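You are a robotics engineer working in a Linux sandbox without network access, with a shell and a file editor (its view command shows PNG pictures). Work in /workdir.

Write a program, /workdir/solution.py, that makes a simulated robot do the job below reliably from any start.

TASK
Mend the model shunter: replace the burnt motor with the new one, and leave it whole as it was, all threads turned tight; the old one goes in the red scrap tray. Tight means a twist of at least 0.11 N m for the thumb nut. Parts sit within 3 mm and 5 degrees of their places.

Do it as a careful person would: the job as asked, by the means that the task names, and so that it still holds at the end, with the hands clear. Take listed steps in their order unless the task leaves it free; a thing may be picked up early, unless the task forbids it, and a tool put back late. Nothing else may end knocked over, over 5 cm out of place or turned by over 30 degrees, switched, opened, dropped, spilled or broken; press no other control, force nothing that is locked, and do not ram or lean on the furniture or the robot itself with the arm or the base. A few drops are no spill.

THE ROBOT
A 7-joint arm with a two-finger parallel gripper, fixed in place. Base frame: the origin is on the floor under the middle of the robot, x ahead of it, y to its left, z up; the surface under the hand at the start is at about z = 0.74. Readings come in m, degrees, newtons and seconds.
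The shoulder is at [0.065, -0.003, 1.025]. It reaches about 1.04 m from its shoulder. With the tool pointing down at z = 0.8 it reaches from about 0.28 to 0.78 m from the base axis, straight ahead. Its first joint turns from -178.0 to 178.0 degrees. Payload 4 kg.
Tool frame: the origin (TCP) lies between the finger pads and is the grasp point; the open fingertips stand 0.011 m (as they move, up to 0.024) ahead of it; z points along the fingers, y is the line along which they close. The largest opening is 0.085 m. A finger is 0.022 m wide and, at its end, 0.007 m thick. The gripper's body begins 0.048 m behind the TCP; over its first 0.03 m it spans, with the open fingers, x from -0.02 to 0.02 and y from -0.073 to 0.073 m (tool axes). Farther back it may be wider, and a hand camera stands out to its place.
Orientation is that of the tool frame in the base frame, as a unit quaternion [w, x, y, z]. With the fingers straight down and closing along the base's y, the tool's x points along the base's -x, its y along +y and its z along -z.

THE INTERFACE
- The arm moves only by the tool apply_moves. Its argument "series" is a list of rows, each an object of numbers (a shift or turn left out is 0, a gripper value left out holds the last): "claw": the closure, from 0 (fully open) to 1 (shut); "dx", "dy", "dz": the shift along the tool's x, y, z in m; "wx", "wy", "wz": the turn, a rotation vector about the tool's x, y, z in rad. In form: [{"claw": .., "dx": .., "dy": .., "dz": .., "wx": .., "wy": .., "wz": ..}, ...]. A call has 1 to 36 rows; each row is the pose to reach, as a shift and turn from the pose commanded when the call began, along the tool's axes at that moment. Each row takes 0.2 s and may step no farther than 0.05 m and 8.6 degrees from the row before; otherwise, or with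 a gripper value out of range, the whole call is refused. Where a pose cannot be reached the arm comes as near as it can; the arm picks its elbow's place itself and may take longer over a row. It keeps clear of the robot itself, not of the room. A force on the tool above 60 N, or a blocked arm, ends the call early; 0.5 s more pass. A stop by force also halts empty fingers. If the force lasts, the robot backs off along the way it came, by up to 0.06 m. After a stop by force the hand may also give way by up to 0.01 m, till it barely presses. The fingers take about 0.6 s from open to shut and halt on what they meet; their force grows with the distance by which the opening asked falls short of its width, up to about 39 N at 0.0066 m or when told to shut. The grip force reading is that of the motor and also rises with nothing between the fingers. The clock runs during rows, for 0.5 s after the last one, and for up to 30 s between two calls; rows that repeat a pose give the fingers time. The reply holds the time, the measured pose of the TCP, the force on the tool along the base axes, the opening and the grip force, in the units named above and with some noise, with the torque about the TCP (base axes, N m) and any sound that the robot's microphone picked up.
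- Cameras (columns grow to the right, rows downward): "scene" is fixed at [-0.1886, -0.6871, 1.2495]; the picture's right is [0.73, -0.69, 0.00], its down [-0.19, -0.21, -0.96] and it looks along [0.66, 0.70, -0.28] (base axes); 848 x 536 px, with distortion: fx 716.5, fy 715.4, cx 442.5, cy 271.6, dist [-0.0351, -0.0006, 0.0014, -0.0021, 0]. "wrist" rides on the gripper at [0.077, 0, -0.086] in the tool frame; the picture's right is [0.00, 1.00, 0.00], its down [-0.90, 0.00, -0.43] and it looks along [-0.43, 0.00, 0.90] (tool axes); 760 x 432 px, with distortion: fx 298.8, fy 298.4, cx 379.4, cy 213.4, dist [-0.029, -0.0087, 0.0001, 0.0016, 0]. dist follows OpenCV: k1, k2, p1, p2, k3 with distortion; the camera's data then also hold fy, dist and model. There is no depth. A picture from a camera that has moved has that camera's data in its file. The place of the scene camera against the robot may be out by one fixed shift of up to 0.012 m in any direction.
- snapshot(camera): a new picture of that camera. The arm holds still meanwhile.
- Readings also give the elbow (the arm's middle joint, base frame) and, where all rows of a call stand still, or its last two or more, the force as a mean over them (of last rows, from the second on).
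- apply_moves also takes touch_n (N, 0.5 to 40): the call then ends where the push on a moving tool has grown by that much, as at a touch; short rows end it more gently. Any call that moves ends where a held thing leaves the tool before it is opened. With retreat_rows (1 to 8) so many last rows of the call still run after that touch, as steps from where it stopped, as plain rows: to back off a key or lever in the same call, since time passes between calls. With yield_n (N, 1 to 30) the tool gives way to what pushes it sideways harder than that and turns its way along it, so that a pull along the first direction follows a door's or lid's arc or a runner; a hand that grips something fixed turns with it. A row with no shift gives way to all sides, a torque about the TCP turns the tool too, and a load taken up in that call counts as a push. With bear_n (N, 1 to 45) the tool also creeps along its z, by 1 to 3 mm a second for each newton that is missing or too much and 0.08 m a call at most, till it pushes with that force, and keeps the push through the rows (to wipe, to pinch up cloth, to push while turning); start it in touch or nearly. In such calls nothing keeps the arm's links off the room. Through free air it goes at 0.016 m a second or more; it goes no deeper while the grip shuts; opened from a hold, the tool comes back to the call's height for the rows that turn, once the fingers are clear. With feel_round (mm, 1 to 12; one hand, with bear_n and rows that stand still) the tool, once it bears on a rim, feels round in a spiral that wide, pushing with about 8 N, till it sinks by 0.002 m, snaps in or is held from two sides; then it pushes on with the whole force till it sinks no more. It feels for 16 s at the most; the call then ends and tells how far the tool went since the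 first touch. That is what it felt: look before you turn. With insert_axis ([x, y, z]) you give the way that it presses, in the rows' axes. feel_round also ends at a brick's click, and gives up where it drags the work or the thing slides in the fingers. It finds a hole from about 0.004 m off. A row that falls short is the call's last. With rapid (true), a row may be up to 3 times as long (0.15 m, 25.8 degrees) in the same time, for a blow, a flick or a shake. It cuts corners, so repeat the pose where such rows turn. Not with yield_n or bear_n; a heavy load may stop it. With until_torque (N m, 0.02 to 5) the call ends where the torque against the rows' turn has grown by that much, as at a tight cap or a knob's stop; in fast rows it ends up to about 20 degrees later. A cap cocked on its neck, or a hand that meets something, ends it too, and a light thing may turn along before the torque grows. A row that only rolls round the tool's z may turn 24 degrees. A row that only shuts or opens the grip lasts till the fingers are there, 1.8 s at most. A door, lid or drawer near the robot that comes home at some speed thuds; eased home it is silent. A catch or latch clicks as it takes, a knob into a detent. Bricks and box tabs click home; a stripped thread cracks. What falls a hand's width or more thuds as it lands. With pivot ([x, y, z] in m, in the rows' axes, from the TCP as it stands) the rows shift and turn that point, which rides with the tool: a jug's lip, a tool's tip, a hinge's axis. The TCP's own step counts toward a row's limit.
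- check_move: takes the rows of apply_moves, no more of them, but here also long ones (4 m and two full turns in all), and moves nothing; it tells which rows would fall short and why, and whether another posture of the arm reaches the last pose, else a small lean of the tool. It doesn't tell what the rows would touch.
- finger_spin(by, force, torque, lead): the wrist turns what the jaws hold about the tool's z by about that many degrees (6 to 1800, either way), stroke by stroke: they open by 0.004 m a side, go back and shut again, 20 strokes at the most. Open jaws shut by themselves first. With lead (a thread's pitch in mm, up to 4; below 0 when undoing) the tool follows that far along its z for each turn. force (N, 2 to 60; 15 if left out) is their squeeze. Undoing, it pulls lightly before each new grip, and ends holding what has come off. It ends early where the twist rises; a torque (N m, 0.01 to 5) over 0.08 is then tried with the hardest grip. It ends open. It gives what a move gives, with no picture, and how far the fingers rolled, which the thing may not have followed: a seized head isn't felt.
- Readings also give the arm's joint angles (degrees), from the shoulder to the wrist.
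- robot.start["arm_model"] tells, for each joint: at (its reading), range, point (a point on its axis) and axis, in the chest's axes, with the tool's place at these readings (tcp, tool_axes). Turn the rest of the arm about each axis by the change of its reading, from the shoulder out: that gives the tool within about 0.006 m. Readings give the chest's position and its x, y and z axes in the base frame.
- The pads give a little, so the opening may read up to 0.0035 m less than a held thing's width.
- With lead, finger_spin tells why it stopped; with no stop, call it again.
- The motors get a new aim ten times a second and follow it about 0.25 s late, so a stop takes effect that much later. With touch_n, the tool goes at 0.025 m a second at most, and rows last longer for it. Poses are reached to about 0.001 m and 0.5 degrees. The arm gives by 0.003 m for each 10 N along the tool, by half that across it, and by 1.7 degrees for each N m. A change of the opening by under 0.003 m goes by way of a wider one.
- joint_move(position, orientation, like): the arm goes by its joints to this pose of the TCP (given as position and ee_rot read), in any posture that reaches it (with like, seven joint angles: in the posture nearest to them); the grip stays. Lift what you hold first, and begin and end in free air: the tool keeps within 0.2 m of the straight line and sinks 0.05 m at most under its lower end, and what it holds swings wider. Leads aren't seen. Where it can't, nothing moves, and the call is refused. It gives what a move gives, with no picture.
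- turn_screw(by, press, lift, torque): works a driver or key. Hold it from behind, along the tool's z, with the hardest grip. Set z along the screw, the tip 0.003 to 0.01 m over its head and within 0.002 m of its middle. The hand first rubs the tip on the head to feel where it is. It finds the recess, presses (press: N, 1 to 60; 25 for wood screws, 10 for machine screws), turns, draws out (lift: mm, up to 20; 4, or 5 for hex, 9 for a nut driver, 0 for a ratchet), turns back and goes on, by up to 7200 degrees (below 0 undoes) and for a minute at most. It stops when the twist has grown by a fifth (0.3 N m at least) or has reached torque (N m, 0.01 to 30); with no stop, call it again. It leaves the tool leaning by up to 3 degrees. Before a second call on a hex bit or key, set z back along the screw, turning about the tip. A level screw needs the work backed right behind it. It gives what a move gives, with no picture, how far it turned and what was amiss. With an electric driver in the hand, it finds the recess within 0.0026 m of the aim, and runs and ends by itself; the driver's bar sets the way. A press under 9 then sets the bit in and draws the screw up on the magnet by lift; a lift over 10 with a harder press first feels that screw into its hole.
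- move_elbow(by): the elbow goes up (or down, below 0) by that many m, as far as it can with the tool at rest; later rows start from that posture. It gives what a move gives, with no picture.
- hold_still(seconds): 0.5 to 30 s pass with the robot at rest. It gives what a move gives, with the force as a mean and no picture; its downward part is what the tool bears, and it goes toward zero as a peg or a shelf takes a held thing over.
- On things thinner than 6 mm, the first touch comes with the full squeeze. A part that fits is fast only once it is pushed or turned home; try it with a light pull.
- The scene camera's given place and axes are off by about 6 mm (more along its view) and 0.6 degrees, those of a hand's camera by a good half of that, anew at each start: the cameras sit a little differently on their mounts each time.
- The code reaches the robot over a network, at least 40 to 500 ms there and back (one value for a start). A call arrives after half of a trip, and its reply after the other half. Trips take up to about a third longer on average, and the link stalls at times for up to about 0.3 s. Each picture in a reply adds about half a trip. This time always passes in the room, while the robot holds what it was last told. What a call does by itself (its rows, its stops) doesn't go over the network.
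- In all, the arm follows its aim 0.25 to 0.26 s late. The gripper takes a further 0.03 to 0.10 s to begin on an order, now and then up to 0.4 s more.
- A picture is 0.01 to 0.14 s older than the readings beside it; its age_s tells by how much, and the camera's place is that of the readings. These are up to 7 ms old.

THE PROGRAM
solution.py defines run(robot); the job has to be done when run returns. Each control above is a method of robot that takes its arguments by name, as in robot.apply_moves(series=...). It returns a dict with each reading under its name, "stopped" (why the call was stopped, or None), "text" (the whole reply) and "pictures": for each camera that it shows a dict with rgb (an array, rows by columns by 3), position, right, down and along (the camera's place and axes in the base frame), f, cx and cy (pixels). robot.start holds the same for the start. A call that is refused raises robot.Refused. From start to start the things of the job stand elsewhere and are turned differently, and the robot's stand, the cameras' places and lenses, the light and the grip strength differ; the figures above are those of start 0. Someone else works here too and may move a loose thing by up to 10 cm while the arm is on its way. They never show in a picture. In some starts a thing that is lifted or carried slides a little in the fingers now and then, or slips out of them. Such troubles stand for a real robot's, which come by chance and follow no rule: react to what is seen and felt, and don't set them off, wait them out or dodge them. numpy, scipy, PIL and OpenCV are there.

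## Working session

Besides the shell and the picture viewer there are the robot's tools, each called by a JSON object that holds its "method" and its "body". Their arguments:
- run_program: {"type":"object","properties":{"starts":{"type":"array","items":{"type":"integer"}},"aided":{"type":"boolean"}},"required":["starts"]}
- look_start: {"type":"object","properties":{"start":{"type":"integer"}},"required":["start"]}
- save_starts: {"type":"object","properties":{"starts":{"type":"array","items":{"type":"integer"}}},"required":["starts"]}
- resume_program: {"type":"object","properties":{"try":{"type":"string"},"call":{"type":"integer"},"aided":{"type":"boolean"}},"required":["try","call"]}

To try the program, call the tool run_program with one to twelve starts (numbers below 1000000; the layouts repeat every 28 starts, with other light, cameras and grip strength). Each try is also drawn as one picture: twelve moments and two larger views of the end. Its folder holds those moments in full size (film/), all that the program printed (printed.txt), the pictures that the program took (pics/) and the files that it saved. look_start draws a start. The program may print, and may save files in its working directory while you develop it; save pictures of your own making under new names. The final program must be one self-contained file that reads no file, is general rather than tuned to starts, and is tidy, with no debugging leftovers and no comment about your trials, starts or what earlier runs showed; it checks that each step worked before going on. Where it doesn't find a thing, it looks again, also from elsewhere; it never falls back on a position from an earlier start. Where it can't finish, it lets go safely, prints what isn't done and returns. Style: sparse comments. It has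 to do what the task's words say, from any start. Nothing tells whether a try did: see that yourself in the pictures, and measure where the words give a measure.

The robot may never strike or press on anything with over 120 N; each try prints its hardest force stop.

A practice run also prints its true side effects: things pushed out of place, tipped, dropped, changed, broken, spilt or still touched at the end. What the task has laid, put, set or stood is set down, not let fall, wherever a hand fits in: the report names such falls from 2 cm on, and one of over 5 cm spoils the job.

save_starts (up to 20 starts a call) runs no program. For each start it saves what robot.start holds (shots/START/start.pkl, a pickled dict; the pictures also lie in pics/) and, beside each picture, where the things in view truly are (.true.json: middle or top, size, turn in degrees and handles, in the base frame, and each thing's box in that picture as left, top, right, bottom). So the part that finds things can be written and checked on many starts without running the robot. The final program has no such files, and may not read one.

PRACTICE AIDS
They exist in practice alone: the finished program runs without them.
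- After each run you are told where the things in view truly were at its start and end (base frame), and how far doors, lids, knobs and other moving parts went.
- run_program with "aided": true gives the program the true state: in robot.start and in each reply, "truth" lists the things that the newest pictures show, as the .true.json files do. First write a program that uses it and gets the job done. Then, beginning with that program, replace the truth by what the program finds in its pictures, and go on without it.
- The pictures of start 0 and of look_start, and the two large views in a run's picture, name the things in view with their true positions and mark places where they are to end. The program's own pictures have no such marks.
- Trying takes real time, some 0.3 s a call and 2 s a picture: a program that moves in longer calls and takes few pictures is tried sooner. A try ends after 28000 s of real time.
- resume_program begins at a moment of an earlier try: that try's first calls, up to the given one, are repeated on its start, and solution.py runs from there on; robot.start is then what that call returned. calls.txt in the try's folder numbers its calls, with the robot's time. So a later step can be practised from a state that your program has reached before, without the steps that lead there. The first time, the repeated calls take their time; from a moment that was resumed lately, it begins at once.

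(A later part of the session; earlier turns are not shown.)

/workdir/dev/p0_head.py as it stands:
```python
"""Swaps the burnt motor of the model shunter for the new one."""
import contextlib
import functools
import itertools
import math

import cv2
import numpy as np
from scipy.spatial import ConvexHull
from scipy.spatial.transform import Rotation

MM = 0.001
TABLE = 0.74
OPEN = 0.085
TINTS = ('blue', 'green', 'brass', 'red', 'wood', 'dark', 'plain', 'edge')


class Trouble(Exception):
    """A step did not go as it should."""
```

```bash
cd /workdir/dev; cat q5_job.py
```

```text
# ---------------------------------------------------------------- the job

FLAT = (4, 4, 0, 0, 0, 5)
FREE = (4, 4, 5, 6, 2, 8)
SNUG = (1, 1, 0, 0, 0, 0.5)
SURVEY = [(0.55, y, 1.02, 90) for y in (0.0, 0.22, -0.22, 0.44, -0.44)] + [(0.45, y, 1.08, 100 * y) for y in (0.0, 0.3, -0.3)]
THREAD = 6 * MM
PITCH = 1 * MM
TIGHT = 0.18
STEPS = ([(part, 'table') for part in (CAB, BONNET, NUT, WEIGHT, BOARD)] + [(OLD_MOTOR, 'tray')]
         + [(part, 'seat') for part in (NEW_MOTOR, BOARD, WEIGHT, NUT, BONNET, CAB)])


def belief(thing, T, views, blinds):
    """Above 0 where the pictures bear out this pose."""
    edges, tints = match(thing, T, views, blinds)
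    return min(edges + tints / 2 - 0.7, edges - 0.3, tints - 0.15)


def over(thing, T, point, margin=0.0):
    """Whether the point lies over the thing's footprint."""
    local = apply(inverse(T), point)[:2]
    return bool((local > thing.low[:2] - margin).all() and (local < thing.high[:2] + margin).all())


def gap(a, A, b, B):
    """The room between the footprints of two things."""
    def beyond(thing, T, points):
        local = apply(inverse(T), points)[:, :2]
        return max((local.min(0) - thing.high[:2]).max(), (thing.low[:2] - local.max(0)).max())
    return max(beyond(a, A, apply(B, b.shape.corners)), beyond(b, B, apply(A, a.shape.corners)))


def facing_like(thing, T, model):
    """T turned by the thing's symmetry to head as nearly as it can like the model pose."""
    by = wrap(heading(model) - heading(T))
    return T @ pose(R=turn('z', thing.period * round(by / thing.period) if thing.period else by))


def squared(part, grip):
    """The part's pose in the hand once the pads have centred and squared it."""
    R = Rotation.align_vectors([[0, np.sign(grip[1, 0]), 0]], [grip[:3, 0]])[0].as_matrix() @ grip[:3, :3]
    point = vec(0, 0, part.tips)
    return pose(apply(grip, point) * [1, 0, 1] - R @ point, R)


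class Job:
    def __init__(self, robot):
        self.robot, self.arm = robot, Arm(robot)
        self.mount = inverse(self.arm.tool) @ camera_pose(robot.start['pictures']['wrist'])
        self.at = {}
        self.held, self.grip = None, None
        self.surveys, self.blocked = [], []
        self.loose = set()
        self.todo = list(STEPS)

    # ------------------------------------------------------------ looking

    def look(self):
        self.arm.rest()
        picture = self.robot.snapshot(camera='wrist')['pictures']['wrist']
        if self.holding():
            self.at[self.held] = self.arm.tool @ self.grip
        return View(picture, self.arm.tool, self.mount, self.arm.width)

    def look_twice(self, tool, spread=0.03):
        """Two pictures, from either side of the pose."""
        stops = [self.arm.reachable(tool @ pose((side * spread / 1.5 - 0.01, side * spread, 0))) for side in (-1, 1)]
        views = []
        for stop in sorted(stops, key=lambda T: apart(T, self.arm.tool)[0]):
            self.travel(stop)
            views.append(self.look())
        return views

    def blinds(self, thing):
        return [(other.shape, T) for other, T in self.at.items() if other is not thing]

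    def aboard(self, T):
        return CHASSIS in self.at and T[2, 3] > TABLE + 0.03 and over(CHASSIS, self.at[CHASSIS], T[:3, 3], 0.01)

    def seat(self, part):
        return self.at[CHASSIS] @ part.seat

    def refine(self, thing, T, views, reaches=(12, 8, 5, 3, 2)):
        """The pose near T that the pictures show, and the belief in it."""
        blinds = [] if thing is CRADLE and CRADLE not in self.at else self.blinds(thing)
        if thing.width:
            T = fit(thing, T, views, FREE, reaches, blinds)
            down = abs(T[2, 3] - TABLE) < 2.5 * MM
            if tilt(T) < (8 if down else 4):
                T = fit(thing, standing(*T[:2, 3], heading(T), TABLE if down else T[2, 3]), views, FLAT, (3, 2), blinds)
        else:
            T = fit(thing, T, views, FLAT, reaches, blinds)
        return T, belief(thing, T, views, blinds)

    def search(self, thing, views, around, radius):
        """The thing's pose near this point, or None."""
        guesses = [T for view in views for T in view.candidates(thing, vec(*around[:2], TABLE), radius, 5)]
        if thing.width:
            middle = self.at[CHASSIS][:3, 3] + vec(0, 0, thing.seat[2, 3])
            guesses = [T for T in guesses if not over(CHASSIS, self.at[CHASSIS], T[:3, 3])]
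            if thing is not NEW_MOTOR or self.place(OLD_MOTOR) != 'seat':
                guesses += [T for T in views[0].candidates(thing, middle, 0.11, 4) if self.aboard(T)]
        found = [self.refine(thing, T, views) for T in guesses]
        found = [(T, trust) for T, trust in found if trust > 0 and self.possible(thing, T)]
        return max(found, key=lambda pair: pair[1])[0] if found else None

    def possible(self, thing, T):
        twin = {OLD_MOTOR: NEW_MOTOR, NEW_MOTOR: OLD_MOTOR}.get(thing)
        if twin in self.at and apart(T, self.at[twin])[0] < 0.015:
            return False
        return -4 * MM < apply(T, thing.shape.corners)[:, 2].min() - TABLE < (0.11 if self.aboard(T) else 0.02)

    def hunt(self, thing):
        """Looks for the thing from high up, starting where it was last."""
        last = self.at.pop(thing, None)
        try:
            for x, y, z, towards in sorted(SURVEY, key=lambda s: (s[3] != 90, 0 if last is None else abs(s[1] - last[1, 3]))):
                views = self.look_twice(hand_down(x, y, z, towards), 0.04)
                self.surveys.append(views)
                T = self.search(thing, views, (x, y), 0.42)
                if T is not None:
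                    return T if last is None else facing_like(thing, T, last)
        finally:
            if last is not None:
                self.at[thing] = last
        raise Trouble(f'the {thing.name} is not to be found')

    def move_shunter(self, thing, T):
        """Takes note that the cradle or the chassis stands at T, with all that it carries."""
        motion = T @ inverse(self.at[thing])
        for other in [o for o, P in self.at.items() if o in (thing, CHASSIS) or (o is not self.held and self.aboard(P))]:
            self.at[other] = motion @ self.at[other]

    def follow_shunter(self, views):
        """Brings the shunter's place up to date; tells whether it still stood about where it was."""
        last = self.at[CRADLE]
        T, trust = self.refine(CRADLE, last, views, (8, 5, 3, 2))
        seen = trust > (-0.2 if self.held else 0)
        self.move_shunter(CRADLE, T if seen else self.hunt(CRADLE))
        if seen:
            self.move_shunter(CHASSIS, fit(CHASSIS, self.at[CHASSIS], views, SNUG, (4, 3, 2), self.blinds(CHASSIS)))
        return seen and apart(T, last)[0] < 4 * MM

    def inspect(self, thing):
        """Looks at the thing from close by, and for it elsewhere if it has gone."""
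        for _ in range(6):
            views = self.look_twice(self.viewpoint(thing))
            if self.aboard(self.at[thing]) and not self.follow_shunter(views):
                continue
            last, blinds = self.at[thing], self.blinds(thing)
            T, trust = max((self.refine(thing, nudged(last, (0, along, 0, 0, 0, 0)), views) for along in (0, -3, 3)),
                           key=lambda pair: pair[1])
            if self.place(thing) == 'seat':
                near = fit(thing, self.seat(thing), views, SNUG, (3, 2), blinds)
                doubt = belief(thing, near, views, blinds)
                if doubt > max(0, trust - 0.08) or (thing is OLD_MOTOR and doubt > -0.3):
                    T, trust = near, 1
            if trust <= 0:
                T = self.search(thing, views, last[:3, 3], 0.14)
            self.at[thing] = self.hunt(thing) if T is None else facing_like(thing, T, last)
            if T is not None and apart(self.at[thing], last)[0] < 5 * MM and apart(self.at[thing], last)[1] < 20:
                return
        raise Trouble(f'the {thing.name} is not seen clearly')

    def place(self, part):
        """Where the part was last seen to be."""
        T = self.at.get(part)
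        if T is None or not part.width:
            return 'unknown'
        distance, angle = apart(facing_like(part, T, self.seat(part)), self.seat(part))
        if distance < 2.2 * MM and angle < 3:
            return 'seat'
        if TRAY in self.at and all(over(TRAY, self.at[TRAY], p, -3 * MM) for p in apply(T, part.shape.corners)):
            return 'tray'
        clear = gap(part, T, CRADLE, self.at[CRADLE]) > 0.01
        return 'table' if clear and tilt(T) < 1 and T[2, 3] < TABLE + MM else 'astray'

    def calibrate(self):
        """Finds the shunter, and from several sides of it how the camera sits on the hand."""
        self.at.clear()
        cradle = self.hunt(CRADLE)
        ways = [cradle, cradle @ pose(R=turn('z', 180))]
        cradle = max(ways, key=lambda T: sum(match(part, T @ part.seat, self.surveys[-1])[1] for part in (CAB, BONNET)))
        self.at = {CRADLE: cradle, CHASSIS: cradle, CAB: cradle @ CAB.seat, BONNET: cradle @ BONNET.seat}
        views, middle = [], apply(cradle, (0, 0, 0.06))
        for twist, lean in ((90, 0), (90, -20), (145, -20), (0, 0), (-90, -20), (-90, 0)):
            tool = hand_down(*middle, self.arm.bearing(cradle) + twist) @ pose(R=turn('y', lean)) @ pose((-0.02, 0, -0.145))
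            self.travel(self.arm.reachable(tool))
            views.append(self.look())

        def arrange(x):
            chassis = nudged(cradle, x[6:12])
            return nudged(self.mount, x[:6]), {CRADLE: nudged(chassis, x[12:]), CHASSIS: chassis,
                                               CAB: chassis @ CAB.seat, BONNET: chassis @ BONNET.seat}

        def layout(x):
            mount, at = arrange(x)
            return [(view, view.tool @ mount, thing.shape, T, [(o.shape, P) for o, P in at.items() if o is not thing])
                    for view in views for thing, T in at.items()]

        slack = [4, 4, 4, 0.5, 0.5, 0.5, *FLAT, 0.5, 0.5, 0, 0, 0, 0.3]
        mount, self.at = arrange(solve(layout, slack, (16, 12, 8, 6, 4, 3, 2, 2)))
        for view in views:
            view.camera = view.tool @ mount
        if min(match(thing, self.at[thing], [view], self.blinds(thing))[0] for view in views for thing in (CRADLE, BONNET)) < 0.3:
            return False
        self.mount = mount
        for view in itertools.chain(*self.surveys):
            view.camera = view.tool @ mount
        self.at.update({part: self.seat(part) for part in (NUT, WEIGHT, BOARD, OLD_MOTOR)})
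        return True

    # ------------------------------------------------------------ moving about

    def skyline(self):
        """A height that clears all things."""
        tops = [apply(T, thing.shape.corners)[:, 2].max() for thing, T in self.at.items() if thing is not self.held]
        return max(tops, default=TABLE + 0.14) + 0.01

    def raised(self, tool):
        """The pose, lifted so that the fingers and what they hold clear all things."""
        lowest = tool[2, 3] - 0.028
        if self.held:
            lowest = min(lowest, apply(tool @ self.grip, self.held.shape.corners)[:, 2].min())
        return self.arm.reachable(shifted(tool, z=max(0, self.skyline() - lowest)))

    def travel(self, tool):
        """Goes up, across and, if need be, down to the pose."""
        if not self.held and (self.arm.width < OPEN - 0.003 or not self.arm.upright):
            self.arm.go(self.raised(self.arm.tool))
            if not self.arm.upright:
                self.arm.go(self.arm.reachable(shifted(self.arm.tool, z=max(0, 0.96 - self.arm.tool[2, 3]))))
                self.arm.straighten(self.arm.tool)
        self.arm.go(self.raised(self.arm.tool), self.raised(tool), tool, width=None if self.held else OPEN)

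    def get_ready(self):
        """Brings the elbow up and the wrist round, high over the table."""
        self.arm.go(shifted(self.arm.tool, z=max(0, 1.08 - self.arm.tool[2, 3])), width=OPEN)
        for x, z in ((0.48, 1.08), (0.38, 1.13), (0.48, 1.08), (0.32, 1.2), (0.48, 1.08)):
            self.arm.straighten(hand_down(x, 0, z, 90))
            if self.arm.upright and abs(self.arm.twist(self.arm.tool) - 90) < 10:
                return
        raise Trouble('the arm finds no working posture')

    def grip_pose(self, part, T):
        """Where the hand takes the part, with the camera at the part's rear unless that is awkward."""
        def awkward(tool):
            camera = apply(tool, (0.09, 0, -0.08))
            behind = (camera - self.at[CRADLE][:3, 3]) @ (turn('z', 90 * round(self.arm.bearing(self.at[CRADLE]) / 90)))[:, 0]
            return 2 * (abs(self.arm.twist(tool)) > 150) + (behind > 0.14) + (camera[2] < TABLE + 0.09)
        ways = [self.arm.reachable(T @ hand_down(0, 0, part.tips + tip_ahead(part.width), side)) for side in (90, -90)]
        tool = min(ways, key=awkward)
        reach = part.width / 2 + 0.016
        tips = apply(tool, box(0.011, reach, (0, tip_ahead(part.width))))
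        return shifted(tool, z=max(0, TABLE + 0.7 * MM - tips[:, 2].min()))

    def tray_pose(self):
        """The hand over the tray, leaning outwards with the camera on the far side."""
        tray = self.at[TRAY]
        return self.arm.reachable(hand_down(*tray[:2, 3], TABLE + 0.036, self.arm.bearing(tray)) @ pose((-0.014, 0, 0)), 15)

    def viewpoint(self, thing):
        if thing is TRAY or self.place(thing) == 'tray':
            return self.raised(shifted(self.tray_pose() @ pose((-0.06, 0, 0)), z=0.13))
        tool = self.grip_pose(thing, self.at[thing])
        return self.raised(hand_down(*tool[:2, 3], tool[2, 3] + 0.06, heading(tool)))

    # ------------------------------------------------------------ taking

    def reach_for(self, part):
        """Lowers the open fingers round the part."""
        T = self.at[part]
        tool = self.grip_pose(part, T)
        above = tool @ pose((0, 0, part.tips - part.high[2] - 0.008))
        self.travel(self.raised(above))
        self.arm.go(above, width=min(OPEN, part.width + 0.018))
        if self.arm.feel(tool, 4, 4 * MM):
            raise Trouble(f'the fingers met something at the {part.name}')
        view = self.look()
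        seen = T if part is OLD_MOTOR and self.aboard(T) else fit(part, T, [view], FLAT, (8, 5, 3, 2), self.blinds(part))
        if belief(part, seen, [view], self.blinds(part)) < (-0.3 if seen is T else -0.1) or apart(seen, T)[0] > 4 * MM:
            raise Trouble(f'the {part.name} has moved')
        self.at[part] = seen
        self.arm.settle(self.grip_pose(part, seen))

    def close_on(self, part, squeeze=OPEN):
        self.arm.grip(max(0.0, part.width - squeeze))
        if abs(self.arm.width - part.width) > 4 * MM:
            raise Trouble(f'the fingers do not hold the {part.name}')

    def take(self, part):
        T = self.at[part]
        self.reach_for(part)
        if part is NUT and apart(T, self.seat(NUT))[0] < THREAD + 2 * MM:
            self.unscrew()
        else:
            self.close_on(part)
            self.held, self.grip = part, squared(part, inverse(self.arm.tool) @ self.at[part])
        self.draw_out(part.entry + 0.006 if self.aboard(T) else 0.012, 14 if part is CAB else 6)

    def draw_out(self, height, force):
        """Lifts the held part off its guides, or leaves it there if it sticks."""
        part, start = self.held, self.arm.tool
        stuck = self.arm.feel(shifted(start, z=height), force)
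        if stuck and self.holding():
            stuck = self.arm.feel(shifted(self.arm.tool, z=height), force, yield_n=2)
        self.arm.rest()
        self.keep_hold(part)
        if stuck or self.arm.force[2] < -3.5:
            self.arm.feel(start, force + 4)
            self.let_go()
            raise Trouble(f'the {part.name} is stuck')

    def holding(self):
        """Whether the hand still has its part; if not, the part is taken to be under it."""
        if self.held and self.arm.width < self.held.width - 5 * MM:
            part, self.held = self.held, None
            T = self.arm.tool @ self.grip
            self.at[part] = standing(*T[:2, 3], heading(T), self.seat(part)[2, 3] if self.aboard(T) else TABLE)
        return self.held is not None

    def keep_hold(self, part):
        if not self.holding():
            raise Trouble(f'the {part.name} slipped out')

    def check_hold(self):
        """Measures how the part sits in the hand, and objects if it has slid."""
        part, view = self.held, self.look()
        self.keep_hold(part)
        level = fit(part, view.tool @ self.grip, [view], (1, 4, 0, 0, 0, 1), (12, 8, 5, 3, 2))
        loose = fit(part, level, [view], (1, 3, 3, 6, 0, 1), (8, 5, 3, 2))
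        slide = inverse(level) @ loose
        if abs(slide[2, 3]) > 3 * MM or tilt(slide) > 6 or belief(part, loose, [view], []) < -0.1:
            self.grip = inverse(view.tool) @ loose
            raise Trouble(f'the {part.name} slid in the fingers')
        self.grip = inverse(view.tool) @ level
        return view

    # ------------------------------------------------------------ putting

    def let_go(self):
        part, self.held = self.held, None
        self.at[part] = self.arm.tool @ self.grip
        self.arm.grip(min(OPEN, part.width + 0.018))

    def back_off(self):
        """Draws the open fingers up and away."""
        self.arm.feel(self.arm.tool @ pose((0, 0, -0.012)), 6, 4 * MM)
        self.arm.go(self.raised(self.arm.tool))

    def set_down(self, tool, floor):
        """Lowers the held part under this pose till it touches a surface at about this height."""
        part = self.held
        tool = shifted(tool, z=floor - apply(tool @ self.grip, part.shape.corners)[:, 2].min())
        self.arm.go(shifted(tool, z=0.03))
        if not self.arm.feel(shifted(tool, z=5 * MM), 2.5, 5 * MM):
            self.arm.feel(shifted(tool, z=-0.012), 2.5, 1.5 * MM)
        self.keep_hold(part)
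        self.let_go()
        self.at[part] = standing(*self.at[part][:2, 3], heading(self.at[part]), floor)
        self.back_off()

    def free_spot(self, part):
        """A bare place on the table near the part's seat, with room for the hand."""
        def room(T):
            return min(gap(part, T, thing, P) - (0.06 if max(part.high[2], thing.high[2]) > 0.05 else 0.04)
                       for thing, P in self.at.items() if thing is not part and not self.aboard(P))

        def bare(T):
            points = apply(T, np.mgrid[-1:1:7j, -1:1:9j, 0:1].reshape(3, -1).T * (part.high + 0.025))
            shown = [np.minimum(view.tint(TINTS.index('plain'), points), -view.tint(TINTS.index('edge'), points))
                     for view in itertools.chain(*self.surveys)]
            return (np.max(shown, axis=0) > 0).all()

        seat = self.seat(part)
        wish = apply(seat, (0, part.bay[1], 0))[:2] - part.bay[0] * unit(seat[:2, 3])
        places = [standing(x, y, heading(seat)) for x in np.arange(0.34, 0.64, 0.01) for y in np.arange(-0.4, 0.48, 0.01)
                  if 0.36 < math.hypot(x, y) < 0.68]
        for T in sorted(places, key=lambda T: np.linalg.norm(T[:2, 3] - wish)):
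            if room(T) > 0 and bare(T):
                return T
        raise Trouble(f'there is no room for the {part.name}')

    def park(self):
        part = self.held
        spot = self.free_spot(part)
        self.travel(self.raised(spot @ inverse(self.grip)))
        with contextlib.suppress(Trouble):
            self.check_hold()
        self.keep_hold(part)
        self.set_down(spot @ inverse(self.grip), TABLE)

    def scrap(self):
        part = self.held
        for _ in range(4):
            self.travel(self.viewpoint(TRAY))
            T, trust = self.refine(TRAY, self.at[TRAY], [self.look()], (16, 10, 6, 3, 2))
            self.keep_hold(part)
            self.at[TRAY] = T if trust > 0 else self.hunt(TRAY)
            if trust > 0:
                self.travel(self.raised(self.tray_pose()))
                return self.set_down(self.tray_pose(), TABLE + 4 * MM)
        raise Trouble('the scrap tray is not seen clearly')

    def install(self):
        part = self.held
        for _ in range(4):
            self.travel(self.raised(self.seat(part) @ pose((0, 3 * MM * (part is CAB), 0)) @ inverse(self.grip)))
            if self.follow_shunter([self.check_hold()]):
                break
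        else:
            raise Trouble('the shunter is not seen clearly')
        for aside in (0, 1, -1, 2, -2):
            if self.insert(self.seat(part) @ pose((0, aside * MM, 0)) @ inverse(self.grip)):
                if part is NUT:
                    self.screw_down()
                else:
                    self.let_go()
                self.at[part] = self.seat(part)
                return self.back_off()
        raise Trouble(f'the {part.name} does not go in')

    def insert(self, home):
        """Lowers the held part on to its guides; draws it out again unless the hand gets home."""
        part, above = self.held, shifted(home, z=self.held.entry + 3 * MM)
        depth = home[2, 3] + (THREAD if part is NUT else 0)
        if self.arm.feel(above, 4, 4 * MM):
            self.keep_hold(part)
            raise Trouble(f'something is in the way of the {part.name}')
        self.arm.feel(shifted(home, z=depth - home[2, 3] - 4 * MM), 4, 1.5 * MM)
        self.keep_hold(part)
        if self.arm.tool[2, 3] > depth + MM or part is CAB:
            self.arm.press(14 if part is CAB else 5)
            self.keep_hold(part)
        if self.arm.tool[2, 3] < depth + 1.5 * MM:
            return True
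        self.arm.feel(shifted(self.arm.tool, z=above[2, 3] - self.arm.tool[2, 3]), 14 if part is CAB else 6)
        self.keep_hold(part)
        return False

    # ------------------------------------------------------------ the thumb nut

    def regrip_nut(self, twist, height, squeeze):
        """Takes the nut anew, with the wrist at this twist and the nut this high over its seat."""
        self.arm.grip(NUT.width + 0.012)
        back = 30 * round((twist - self.arm.twist(self.arm.tool)) / 30)
        if back:
            self.arm.roll(back, pace=20)
        self.at[NUT] = standing(*self.at[NUT][:2, 3], heading(self.arm.aim) - 90, self.seat(NUT)[2, 3] + np.clip(height, 0, THREAD))
        self.arm.settle(self.at[NUT] @ hand_down(0, 0, NUT.tips + tip_ahead(NUT.width), 90))
        self.close_on(NUT, squeeze)

    def unscrew(self):
        self.loose.add(NUT)
        height = max(0.0, self.at[NUT][2, 3] - self.seat(NUT)[2, 3])
        for stroke in range(22):
            self.regrip_nut(-90, height, OPEN)
            start, late = self.arm.tool, height > THREAD - 0.8 * PITCH
            height += PITCH / 360 * self.arm.roll(180, PITCH / 2 + 2 * MM * late, until_torque=0.15 if late and stroke else 0.4)
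            if late and not self.arm.feel(shifted(self.arm.tool, z=8 * MM), 3) and self.arm.tool[2, 3] > start[2, 3] + 6 * MM:
                self.held, self.grip = NUT, squared(NUT, inverse(start) @ self.at[NUT])
                return
        raise Trouble('the thumb nut does not come off')

    def screw_down(self):
        """Runs the nut down in a light grip, which slips before the thread can suffer, then tightens it."""
        self.at[NUT], self.held = self.seat(NUT), None
        self.close_on(NUT, 2.5 * MM)
        height = THREAD
        for stroke in range(18):
            height += PITCH / 360 * self.arm.roll(-180, -PITCH / 2 - MM * (stroke < 2), until_torque=0.08)
            if (self.arm.stopped or height < -0.4 * PITCH) and self.tighten(height):
                if height < 1.5 * PITCH:
                    self.loose.discard(NUT)
                break
            self.regrip_nut(90, height, 2.5 * MM)
        self.arm.grip(NUT.width + 0.012)

    def tighten(self, height):
        """Turns the nut slowly in a firm grip; tells whether it has come to bear the full twist."""
        for _ in range(4):
            self.regrip_nut(90, height, OPEN)
            turned = self.arm.roll(-60, pace=1.7, until_torque=TIGHT)
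            if not self.arm.stopped or turned > -8:
                break
        return bool(self.arm.stopped)

    # ------------------------------------------------------------ the whole

    def bring(self, part, goal):
        """Moves the part to its seat, the table or the tray, and sees that it is there."""
        snag = 'it does not stay there'
        for _ in range(10):
            try:
                self.inspect(part)
                place = self.place(part)
                if place == goal and not (goal == 'seat' and part in self.loose):
                    return
                self.take(part)
                if goal == 'tray':
                    self.scrap()
                elif goal == 'table' or place != 'table':
                    self.park()
                else:
                    self.install()
            except Trouble as trouble:
                snag = trouble
                self.recover()
        raise Trouble(f'the {part.name} did not get to the {goal} ({snag})')

    def recover(self):
        """Ends with an empty hand, clear of everything."""
        for _ in range(2):
            with contextlib.suppress(Trouble):
                if self.holding():
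                    return self.park()
        if self.holding():
            self.arm.feel(shifted(self.arm.tool, z=TABLE - self.arm.tool[2, 3]), 2.5, 4 * MM)
            self.let_go()
        self.arm.grip(min(OPEN, max(self.arm.width + 0.008, 0.03)))
        self.back_off()

    def mend(self):
        self.get_ready()
        if not any(self.calibrate() for _ in range(3)):
            raise Trouble('the shunter is not seen clearly')
        for thing in (TRAY, NEW_MOTOR):
            self.at[thing] = self.hunt(thing)
        while self.todo:
            self.bring(*self.todo[0])
            del self.todo[0]
        self.travel(hand_down(0.5, 0, 1.02, 90))


def run(robot):
    job = Job(robot)
    try:
        job.mend()
        print('The shunter is mended.')
    except (Trouble, robot.Refused) as trouble:
        with contextlib.suppress(Trouble, robot.Refused):
            job.recover()
        print(f'Stopped: {trouble}. Not done:', ', '.join(f'{part.name} to the {goal}' for part, goal in job.todo) or 'nothing')
```

```bash
cd /workdir/dev; cat dbg.py lab.py t6.py; ls /workdir /workdir/runs | head -80
```

```text
# ---- development logging only
import pickle as _pk, sys as _sys, time as _tm
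np.set_printoptions(precision=2, suppress=True, linewidth=200)
_N={CRADLE:'service cradle',CHASSIS:'shunter chassis',TRAY:'scrap tray',CAB:'shunter cab',BONNET:'long bonnet',NUT:'thumb nut',WEIGHT:'ballast weight',BOARD:'circuit board',OLD_MOTOR:'burnt motor',NEW_MOTOR:'new motor'}
_LIMIT=2200
_log=open('log.txt','w',buffering=1); _S=dict(n=0,t=0,truth={},calls=0,brief=[])
def _p(*a): print(f"{_S['t']:6.1f} #{_S['calls']}",*a,file=_log)
def _b(*a): _p('**',*a); _S['brief'].append(f"{_S['t']:.0f} "+' '.join(map(str,a)))
def _who(): 
    f=_sys._getframe(2); o=[]
    while f and len(o)<3:
        n=f.f_code.co_name
        if not n.startswith(('_','<')) and n not in('call','follow','note','track'): o.append(n)
        f=f.f_back
    return '<'.join(o)
_note=Arm.note
def _n(self,r):
    _note(self,r); _S['t']=r['time']; _S['calls']+=1
    extra=[x[:110] for x in r['text'].split('\n') if not x.startswith('stopped') and x.split(':')[0] not in ("stopped","joints allow a turn about the tool's z of",'time','position','ee_rot','force','mean force','ft_torque','grip_width','gripper_force','joint angles','elbow','chest position','chest axes','truth')] if _S['calls']>1 else []
    _p(_who(),np.round(self.tool[:3,3]*1000,1).tolist(),f'h{heading(self.tool):.1f} t{180-tilt(self.tool):.1f}','F',self.force.tolist(),'T',self.torque.tolist(),f"w{self.width*1000:.1f} g{r['gripper_force']} j3={self.joints[2]:.0f} j7={self.joints[6]:.0f}",(self.stopped or '')[:70],*extra)
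    if _S['t']>_LIMIT: raise SystemExit('dev time limit')
    h=r.get('heard')
    if h and 'nothing' not in str(h): _b('heard',h)
Arm.note=_n
def _true(thing):
    t=_S['truth'].get(_N[thing])
    if t is None: return None
    R=turn('z',t['yaw']+90); c=np.array(t['centre'])-R@(thing.shape.middle*[1,1,0])
    return pose([c[0],c[1],TABLE if thing is CHASSIS else t['foot_top_z'][0]],R),t['tilt']
def _d(thing,T):
    s=f"{thing.name} {np.round(T[:3,3]*1000,1).tolist()} h{heading(T):.1f} t{tilt(T):.1f}"; tr=_true(thing)
    if tr: s+=f" ERR {np.round((T-tr[0])[:3,3]*1000,1).tolist()} {wrap(heading(T)-heading(tr[0]),thing.period or 1e-9):.1f} truetilt {tr[1]}"
    return s
class _Rob:
    def __init__(s,r): s._r=r
    def __getattr__(s,k): return getattr(s._r,k)
    def snapshot(s,**k):
        g=s._r.snapshot(**k); _S['calls']+=1; _S['pic']=g; _S['truth']={t['name']:t for t in g.get('truth',[])}; return g
_look=Job.look
def _l(self):
    v=_look(self); _S['n']+=1; v.n=_S['n']; p=dict(_S['pic']['pictures']['wrist']); p['rgb']=cv2.imencode('.png',p['rgb'],[cv2.IMWRITE_PNG_COMPRESSION,1])[1]
    _pk.dump(dict(pic=p,tool=v.tool,mount=self.mount,width=self.arm.width,truth=_S['truth'],at={t.name:T for t,T in self.at.items()},held=self.held and self.held.name,grip=self.grip,who=_who()),open(f"v{v.n:03d}.pkl",'wb'))
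    _p('LOOK',v.n,_who()); return v
Job.look=_l
_match=match
def match(thing,T,views,blinds=()):
    r=_match(thing,T,views,blinds); w=_who()
    if 'search' not in w or r[0]+r[1]/2>0.6: _p('   match',w,[getattr(v,'n',0) for v in views],_d(thing,T),np.array(r))
    return r
def _wrap(name,after=None):
    f=getattr(Job,name)
    def _w(self,*a,**k):
        _p('>>',name,*[getattr(x,'name',x) for x in a if isinstance(x,(Thing,str))])
        try: r=f(self,*a,**k)
        except Trouble as e:
            if not getattr(e,'told',0): e.told=1; _b('TROUBLE in',name,e)
            raise
        if after: after(self,r,*a)
        return r
    setattr(Job,name,_w)
_wrap('inspect',lambda s,r,t:_p('SEEN',s.place(t),_d(t,s.at[t]),'|',_d(CHASSIS,s.at[CHASSIS]),'| off seat',(inverse(s.seat(t))@s.at[t])[:3,3]/MM))
_wrap('hunt',lambda s,r,t:(_b if CHASSIS in s.at and NEW_MOTOR in s.at else _p)('HUNTED',_d(t,r)))
_wrap('calibrate',lambda s,r:(_p if r else _b)('CAL',r,s.mount[:3,3]/MM,rotvec(s.mount[:3,:3]),_d(CHASSIS,s.at[CHASSIS])))
_wrap('tighten',lambda s,r,h:_b('TIGHTEN',r,round(h/MM,2),s.arm.torque,NUT in s.loose))
_wrap('check_hold',lambda s,r:_p('HOLD',s.grip[:3,3]/MM,rotvec(s.grip[:3,:3]@hand_down(0,0,0,90)[:3,:3]),_d(s.held,r.tool@s.grip)))
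for _k in 'take install insert park scrap unscrew screw_down recover bring get_ready reach_for draw_out set_down'.split(): _wrap(_k)
_run=run
def run(robot):
    t=_tm.time()
    try: _run(_Rob(robot))
    finally: print('\n'.join(x[:150] for x in _S['brief'][:14])); print('time',_S['t'],'real',round(_tm.time()-t),'looks',_S['n'])
import pickle, glob, os, sys, time, json
D='/workdir/dev/'
for f in ('p0_head.py','q1_geom.py','q2_models.py','q3_view.py'): exec(open(D+f).read())
np.set_printoptions(precision=2, suppress=True, linewidth=170)
NAMES={CRADLE:'service cradle',CHASSIS:'shunter chassis',TRAY:'scrap tray',CAB:'shunter cab',BONNET:'long bonnet',NUT:'thumb nut',WEIGHT:'ballast weight',BOARD:'circuit board',OLD_MOTOR:'burnt motor',NEW_MOTOR:'new motor'}
def tool_of(d): q=d['ee_rot']; return pose(d['position'], Rotation.from_quat(q[1:]+q[:1]).as_matrix())
def load11(run,name,M=None):
    d=pickle.load(open(f'/workdir/runs/{run}/snap_{name}.pkl','rb')); p=d['pictures']['wrist']; tool=tool_of(d)
    v=View(p,tool,inverse(tool)@camera_pose(p)@(np.eye(4) if M is None else M),d['grip_width']); v.truth={t['name']:t for t in d.get('truth',[])}; v.name=name
    return v
def true_pose(v,thing):
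    t=v.truth.get(NAMES[thing])
    if t is None: return None
    R=turn('z',t['yaw']+90); m=thing.shape.middle*[1,1,0]; c=np.array(t['centre'])-R@m
    return pose([c[0],c[1],TABLE if thing is CHASSIS else t['foot_top_z'][0]],R)
def draw(v, items, sc=3, crop=None, pad=12):
    im=cv2.resize(v.rgb[:,:,::-1].clip(0,255).astype(np.uint8),None,fx=sc,fy=sc,interpolation=cv2.INTER_CUBIC)
    allp=[]
    for k,(s,T) in enumerate(items):
        ids,px,n,L=v.outline(s,T,[o for j,o in enumerate(items) if j!=k]); allp.append(px)
        for p in px: cv2.circle(im,tuple(int(round(c*16)) for c in (p+0.5)*sc-0.5),12,[(0,255,0),(255,0,255),(0,255,255),(255,255,0)][k%4],-1,cv2.LINE_AA,4)
    if crop is None:
        p=np.vstack(allp); crop=[*np.maximum(p.min(0)-pad,0).astype(int),*(p.max(0)+pad).astype(int)]
    return im[int(crop[1]*sc):int(crop[3]*sc),int(crop[0]*sc):int(crop[2]*sc)][::-1,::-1]
def sheet(ims,name='a',width=1500):
    rows=[];cur=[];w=0
    for im in ims:
        if cur and w+im.shape[1]>width: rows.append(cur);cur=[];w=0
        cur.append(im);w+=im.shape[1]
    rows.append(cur)
    H=sum(max(i.shape[0] for i in r) for r in rows); W=max(sum(i.shape[1] for i in r) for r in rows)
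    out=np.zeros((H,W,3),np.uint8);y=0
    for r in rows:
        x=0
        for i in r: out[y:y+i.shape[0],x:x+i.shape[1]]=i;x+=i.shape[1]
        y+=max(i.shape[0] for i in r)
    cv2.imwrite(f'/workdir/v/{name}.png',out)
THINGS={t.name:t for t in NAMES}
def load(run,n):
    d=pickle.load(open(f'/workdir/runs/{run}/v{n:03d}.pkl','rb')); p=dict(d['pic']); p['rgb']=cv2.imdecode(p['rgb'],cv2.IMREAD_UNCHANGED)
    v=View(p,d['tool'],d['mount'],d['width']); v.truth=d['truth']; v.n=n; v.who=d['who']; v.at={THINGS[k]:T for k,T in d['at'].items()}; v.held=THINGS.get(d['held']); v.grip=d['grip']; v.run=run
    return v
def log(run): return open(f'/workdir/runs/{run}/log.txt').read().split('\n')
def blinds(v,thing): return [(o.shape,T) for o,T in v.at.items() if o is not thing]
exec(open('lab.py').read())
import re
for run in sorted(glob.glob('/workdir/runs/'+sys.argv[1]+'_*')):
    run=os.path.basename(run)
    for l in log(run):
        m=re.search(r'LOOK (\d+) (check_hold|scrap)',l)
        if m:
            d=pickle.load(open(f'/workdir/runs/{run}/v{int(m[1]):03d}.pkl','rb'))
            if not d['held']: continue
            th=THINGS[d['held']]; t=d['truth'].get(NAMES[th]); T=d['tool']@d['grip']
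            if t is None or t['tilt']>150: continue
            c=apply(T,th.shape.middle); e=(np.array(t['centre'])-c)/MM
            if np.abs(e).max()>1.6 or abs(t['tilt']-tilt(T))>1.6: print(run,m[1],th.name,e,t['tilt'],round(tilt(T),1),'hand tilt',round(180-tilt(d['tool']),1))
/workdir:
dev
pics
runs
shots
solution.py
start0
v

/workdir/runs:
003_start1
004_start1
005_start1
006_start1
007_start1
008_start1
009_start1
010_start1
011_start0
011_start3
011_start7
012_start0
012_start13
012_start15
012_start25
012_start3
012_start7
013_start0
013_start12
013_start15
013_start19
013_start2
013_start26
013_start3
013_start6
014_start12
015_start25
016_start25
```

View /workdir/start0/pics/000_scene.png

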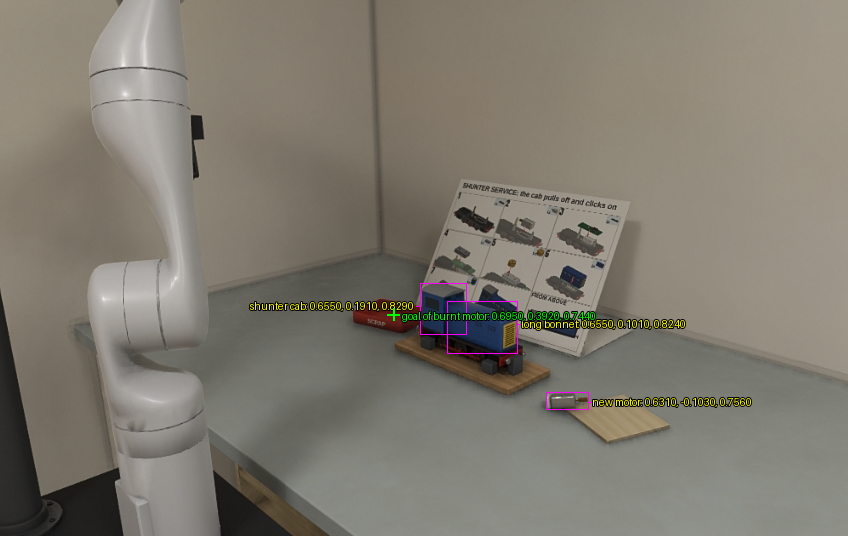

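```bash
cd /workdir/runs; ls 013_start3 | head -20; ls 013_start3/film; grep -n '\*\*' 013_start3/log.txt | cut -c1-200 | head -40; grep -n '\*\*' 013_start26/log.txt | cut -c1-200 | head -30;  grep -n '\*\*' 013_start19/log.txt | cut -c1-200 | head
```

```text
calls.txt
film
film.png
log.txt
pics
printed.txt
solution.py
v001.pkl
v002.pkl
v003.pkl
v004.pkl
v005.pkl
v006.pkl
v007.pkl
v008.pkl
v009.pkl
v010.pkl
v011.pkl
v012.pkl
v013.pkl
00_0s.png
01_84s.png
02_169s.png
03_338s.png
04_651s.png
05_994s.png
06_1227s.png
07_1678s.png
08_2292s.png
09_2974s.png
10_3296s.png
11_3813s.png
143: 191.4 #91 ** heard pop
617: 784.8 #408 ** TROUBLE in install the new motor does not go in
715: 881.6 #466 ** TROUBLE in install the arm was stopped: stopped in row 16: the held thing left the tool; the commanded pose is now the measured one
756: 918.6 #490 ** TROUBLE in take the fingers do not hold the circuit board
801: 963.0 #517 ** heard thud
805: 964.4 #519 ** TROUBLE in check_hold the circuit board slipped out
806: 964.4 #519 ** TROUBLE in park the circuit board slipped out
1051:1288.1 #691 ** TIGHTEN False -0.24 [-0.01 -0.05 -0.01] True
1065:1304.2 #703 ** TIGHTEN False -0.32 [-0.04  0.   -0.03] True
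1077:1321.0 #713 ** TIGHTEN False -0.58 [-0.04 -0.08  0.06] True
1088:1334.2 #722 ** TIGHTEN False -0.66 [-0.04 -0.03 -0.03] True
1103:1350.4 #735 ** TIGHTEN False -0.67 [ 0.02 -0.09  0.08] True
1117:1367.0 #747 ** TIGHTEN False -0.74 [ 0.    0.01 -0.04] True
1134:1391.2 #762 ** TIGHTEN False -1.09 [ 0.01  0.   -0.04] True
1147:1413.4 #773 ** TIGHTEN False -1.59 [ 0.   -0.04 -0.04] True
1383:1848.5 #974 ** TIGHTEN False -0.51 [ 0.03 -0.02 -0.03] True
1394:1860.8 #983 ** TIGHTEN False -0.51 [ 0.01 -0.01 -0.04] True
1405:1880.8 #992 ** TIGHTEN False -1.01 [ 0.02  0.02 -0.03] True
1417:1894.7 #1002 ** TIGHTEN False -1.11 [-0.01  0.02  0.04] True
1429:1911.2 #1012 ** TIGHTEN False -1.27 [ 0.    0.06 -0.02] True
1446:1931.8 #1027 ** TIGHTEN False -1.36 [ 0.05 -0.05  0.02] True
1458:1952.4 #1037 ** TIGHTEN False -1.86 [0.   0.03 0.03] True
1471:1974.5 #1048 ** TIGHTEN False -2.36 [0.   0.03 0.05] True
1721:2405.4 #1263 ** TIGHTEN False -0.12 [ 0.02 -0.04  0.04] True
1732:2418.1 #1272 ** TIGHTEN False -0.12 [ 0.02 -0.02  0.03] True
1749:2445.3 #1287 ** TIGHTEN False -0.62 [-0.02  0.01  0.02] True
1762:2466.1 #1298 ** TIGHTEN False -1.04 [ 0.03 -0.02  0.05] True
1776:2482.3 #1310 ** TIGHTEN False -1.13 [-0.02 -0.01 -0.01] True
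1787:2501.7 #1319 ** TIGHTEN False -1.63 [ 0.02 -0.05 -0.01] True
1797:2512.2 #1327 ** TIGHTEN False -1.63 [-0.01 -0.06  0.03] True
1811:2531.3 #1339 ** TIGHTEN False -1.88 [ 0.   -0.09  0.03] True
2050:2954.6 #1543 ** TIGHTEN False -0.51 [-0.04  0.02 -0.03] True
2062:2968.2 #1553 ** TIGHTEN False -0.52 [ 0.02 -0.02 -0.04] True
2075:2982.1 #1564 ** TIGHTEN False -0.52 [ 0.02 -0.03  0.01] True
2088:2997.3 #1575 ** TIGHTEN False -0.61 [0.01 0.   0.08] True
2099:3010.3 #1584 ** TIGHTEN False -0.7 [-0.04  0.04  0.01] True
2110:3030.4 #1593 ** TIGHTEN False -1.2 [-0.01 -0.07 -0.01] True
2121:3043.2 #1602 ** TIGHTEN False -1.29 [-0.05 -0.01  0.01] True
2131:3054.0 #1610 ** TIGHTEN False -1.29 [ 0.   -0.05  0.04] True
2245:3259.9 #1709 ** TROUBLE in check_hold the thumb nut slid in the fingers
135: 142.1 #87 ** heard pop
142: 148.9 #91 ** TROUBLE in check_hold the cab slid in the fingers
360: 402.0 #243 ** TROUBLE in check_hold the ballast weight slid in the fingers
408: 442.4 #271 ** heard thud
409: 442.4 #271 ** TROUBLE in park the arm was stopped: stopped in row 13: the held thing left the tool; the commanded pose is now the measured one
734: 698.6 #478 ** TROUBLE in park the arm was stopped: stopped in row 6: the held thing left the tool; the commanded pose is now the measured one
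837: 780.9 #542 ** TROUBLE in bring the circuit board did not get to the table (the arm was stopped: stopped in row 6: the held thing left the tool; the commanded pose is now the measured one)
136: 154.9 #87 ** heard pop
367: 429.7 #249 ** TROUBLE in park the arm was stopped: stopped in row 12: the held thing left the tool; the commanded pose is now the measured one
439: 550.0 #314 ** TROUBLE in hunt the ballast weight is not to be found
516: 690.1 #384 ** TROUBLE in hunt the ballast weight is not to be found
593: 833.0 #454 ** TROUBLE in hunt the ballast weight is not to be found
667: 966.8 #521 ** TROUBLE in hunt the ballast weight is not to be found
744:1111.5 #591 ** TROUBLE in hunt the ballast weight is not to be found
821:1256.2 #661 ** TROUBLE in hunt the ballast weight is not to be found
898:1397.9 #731 ** TROUBLE in hunt the ballast weight is not to be found
975:1540.5 #801 ** TROUBLE in hunt the ballast weight is not to be found
```

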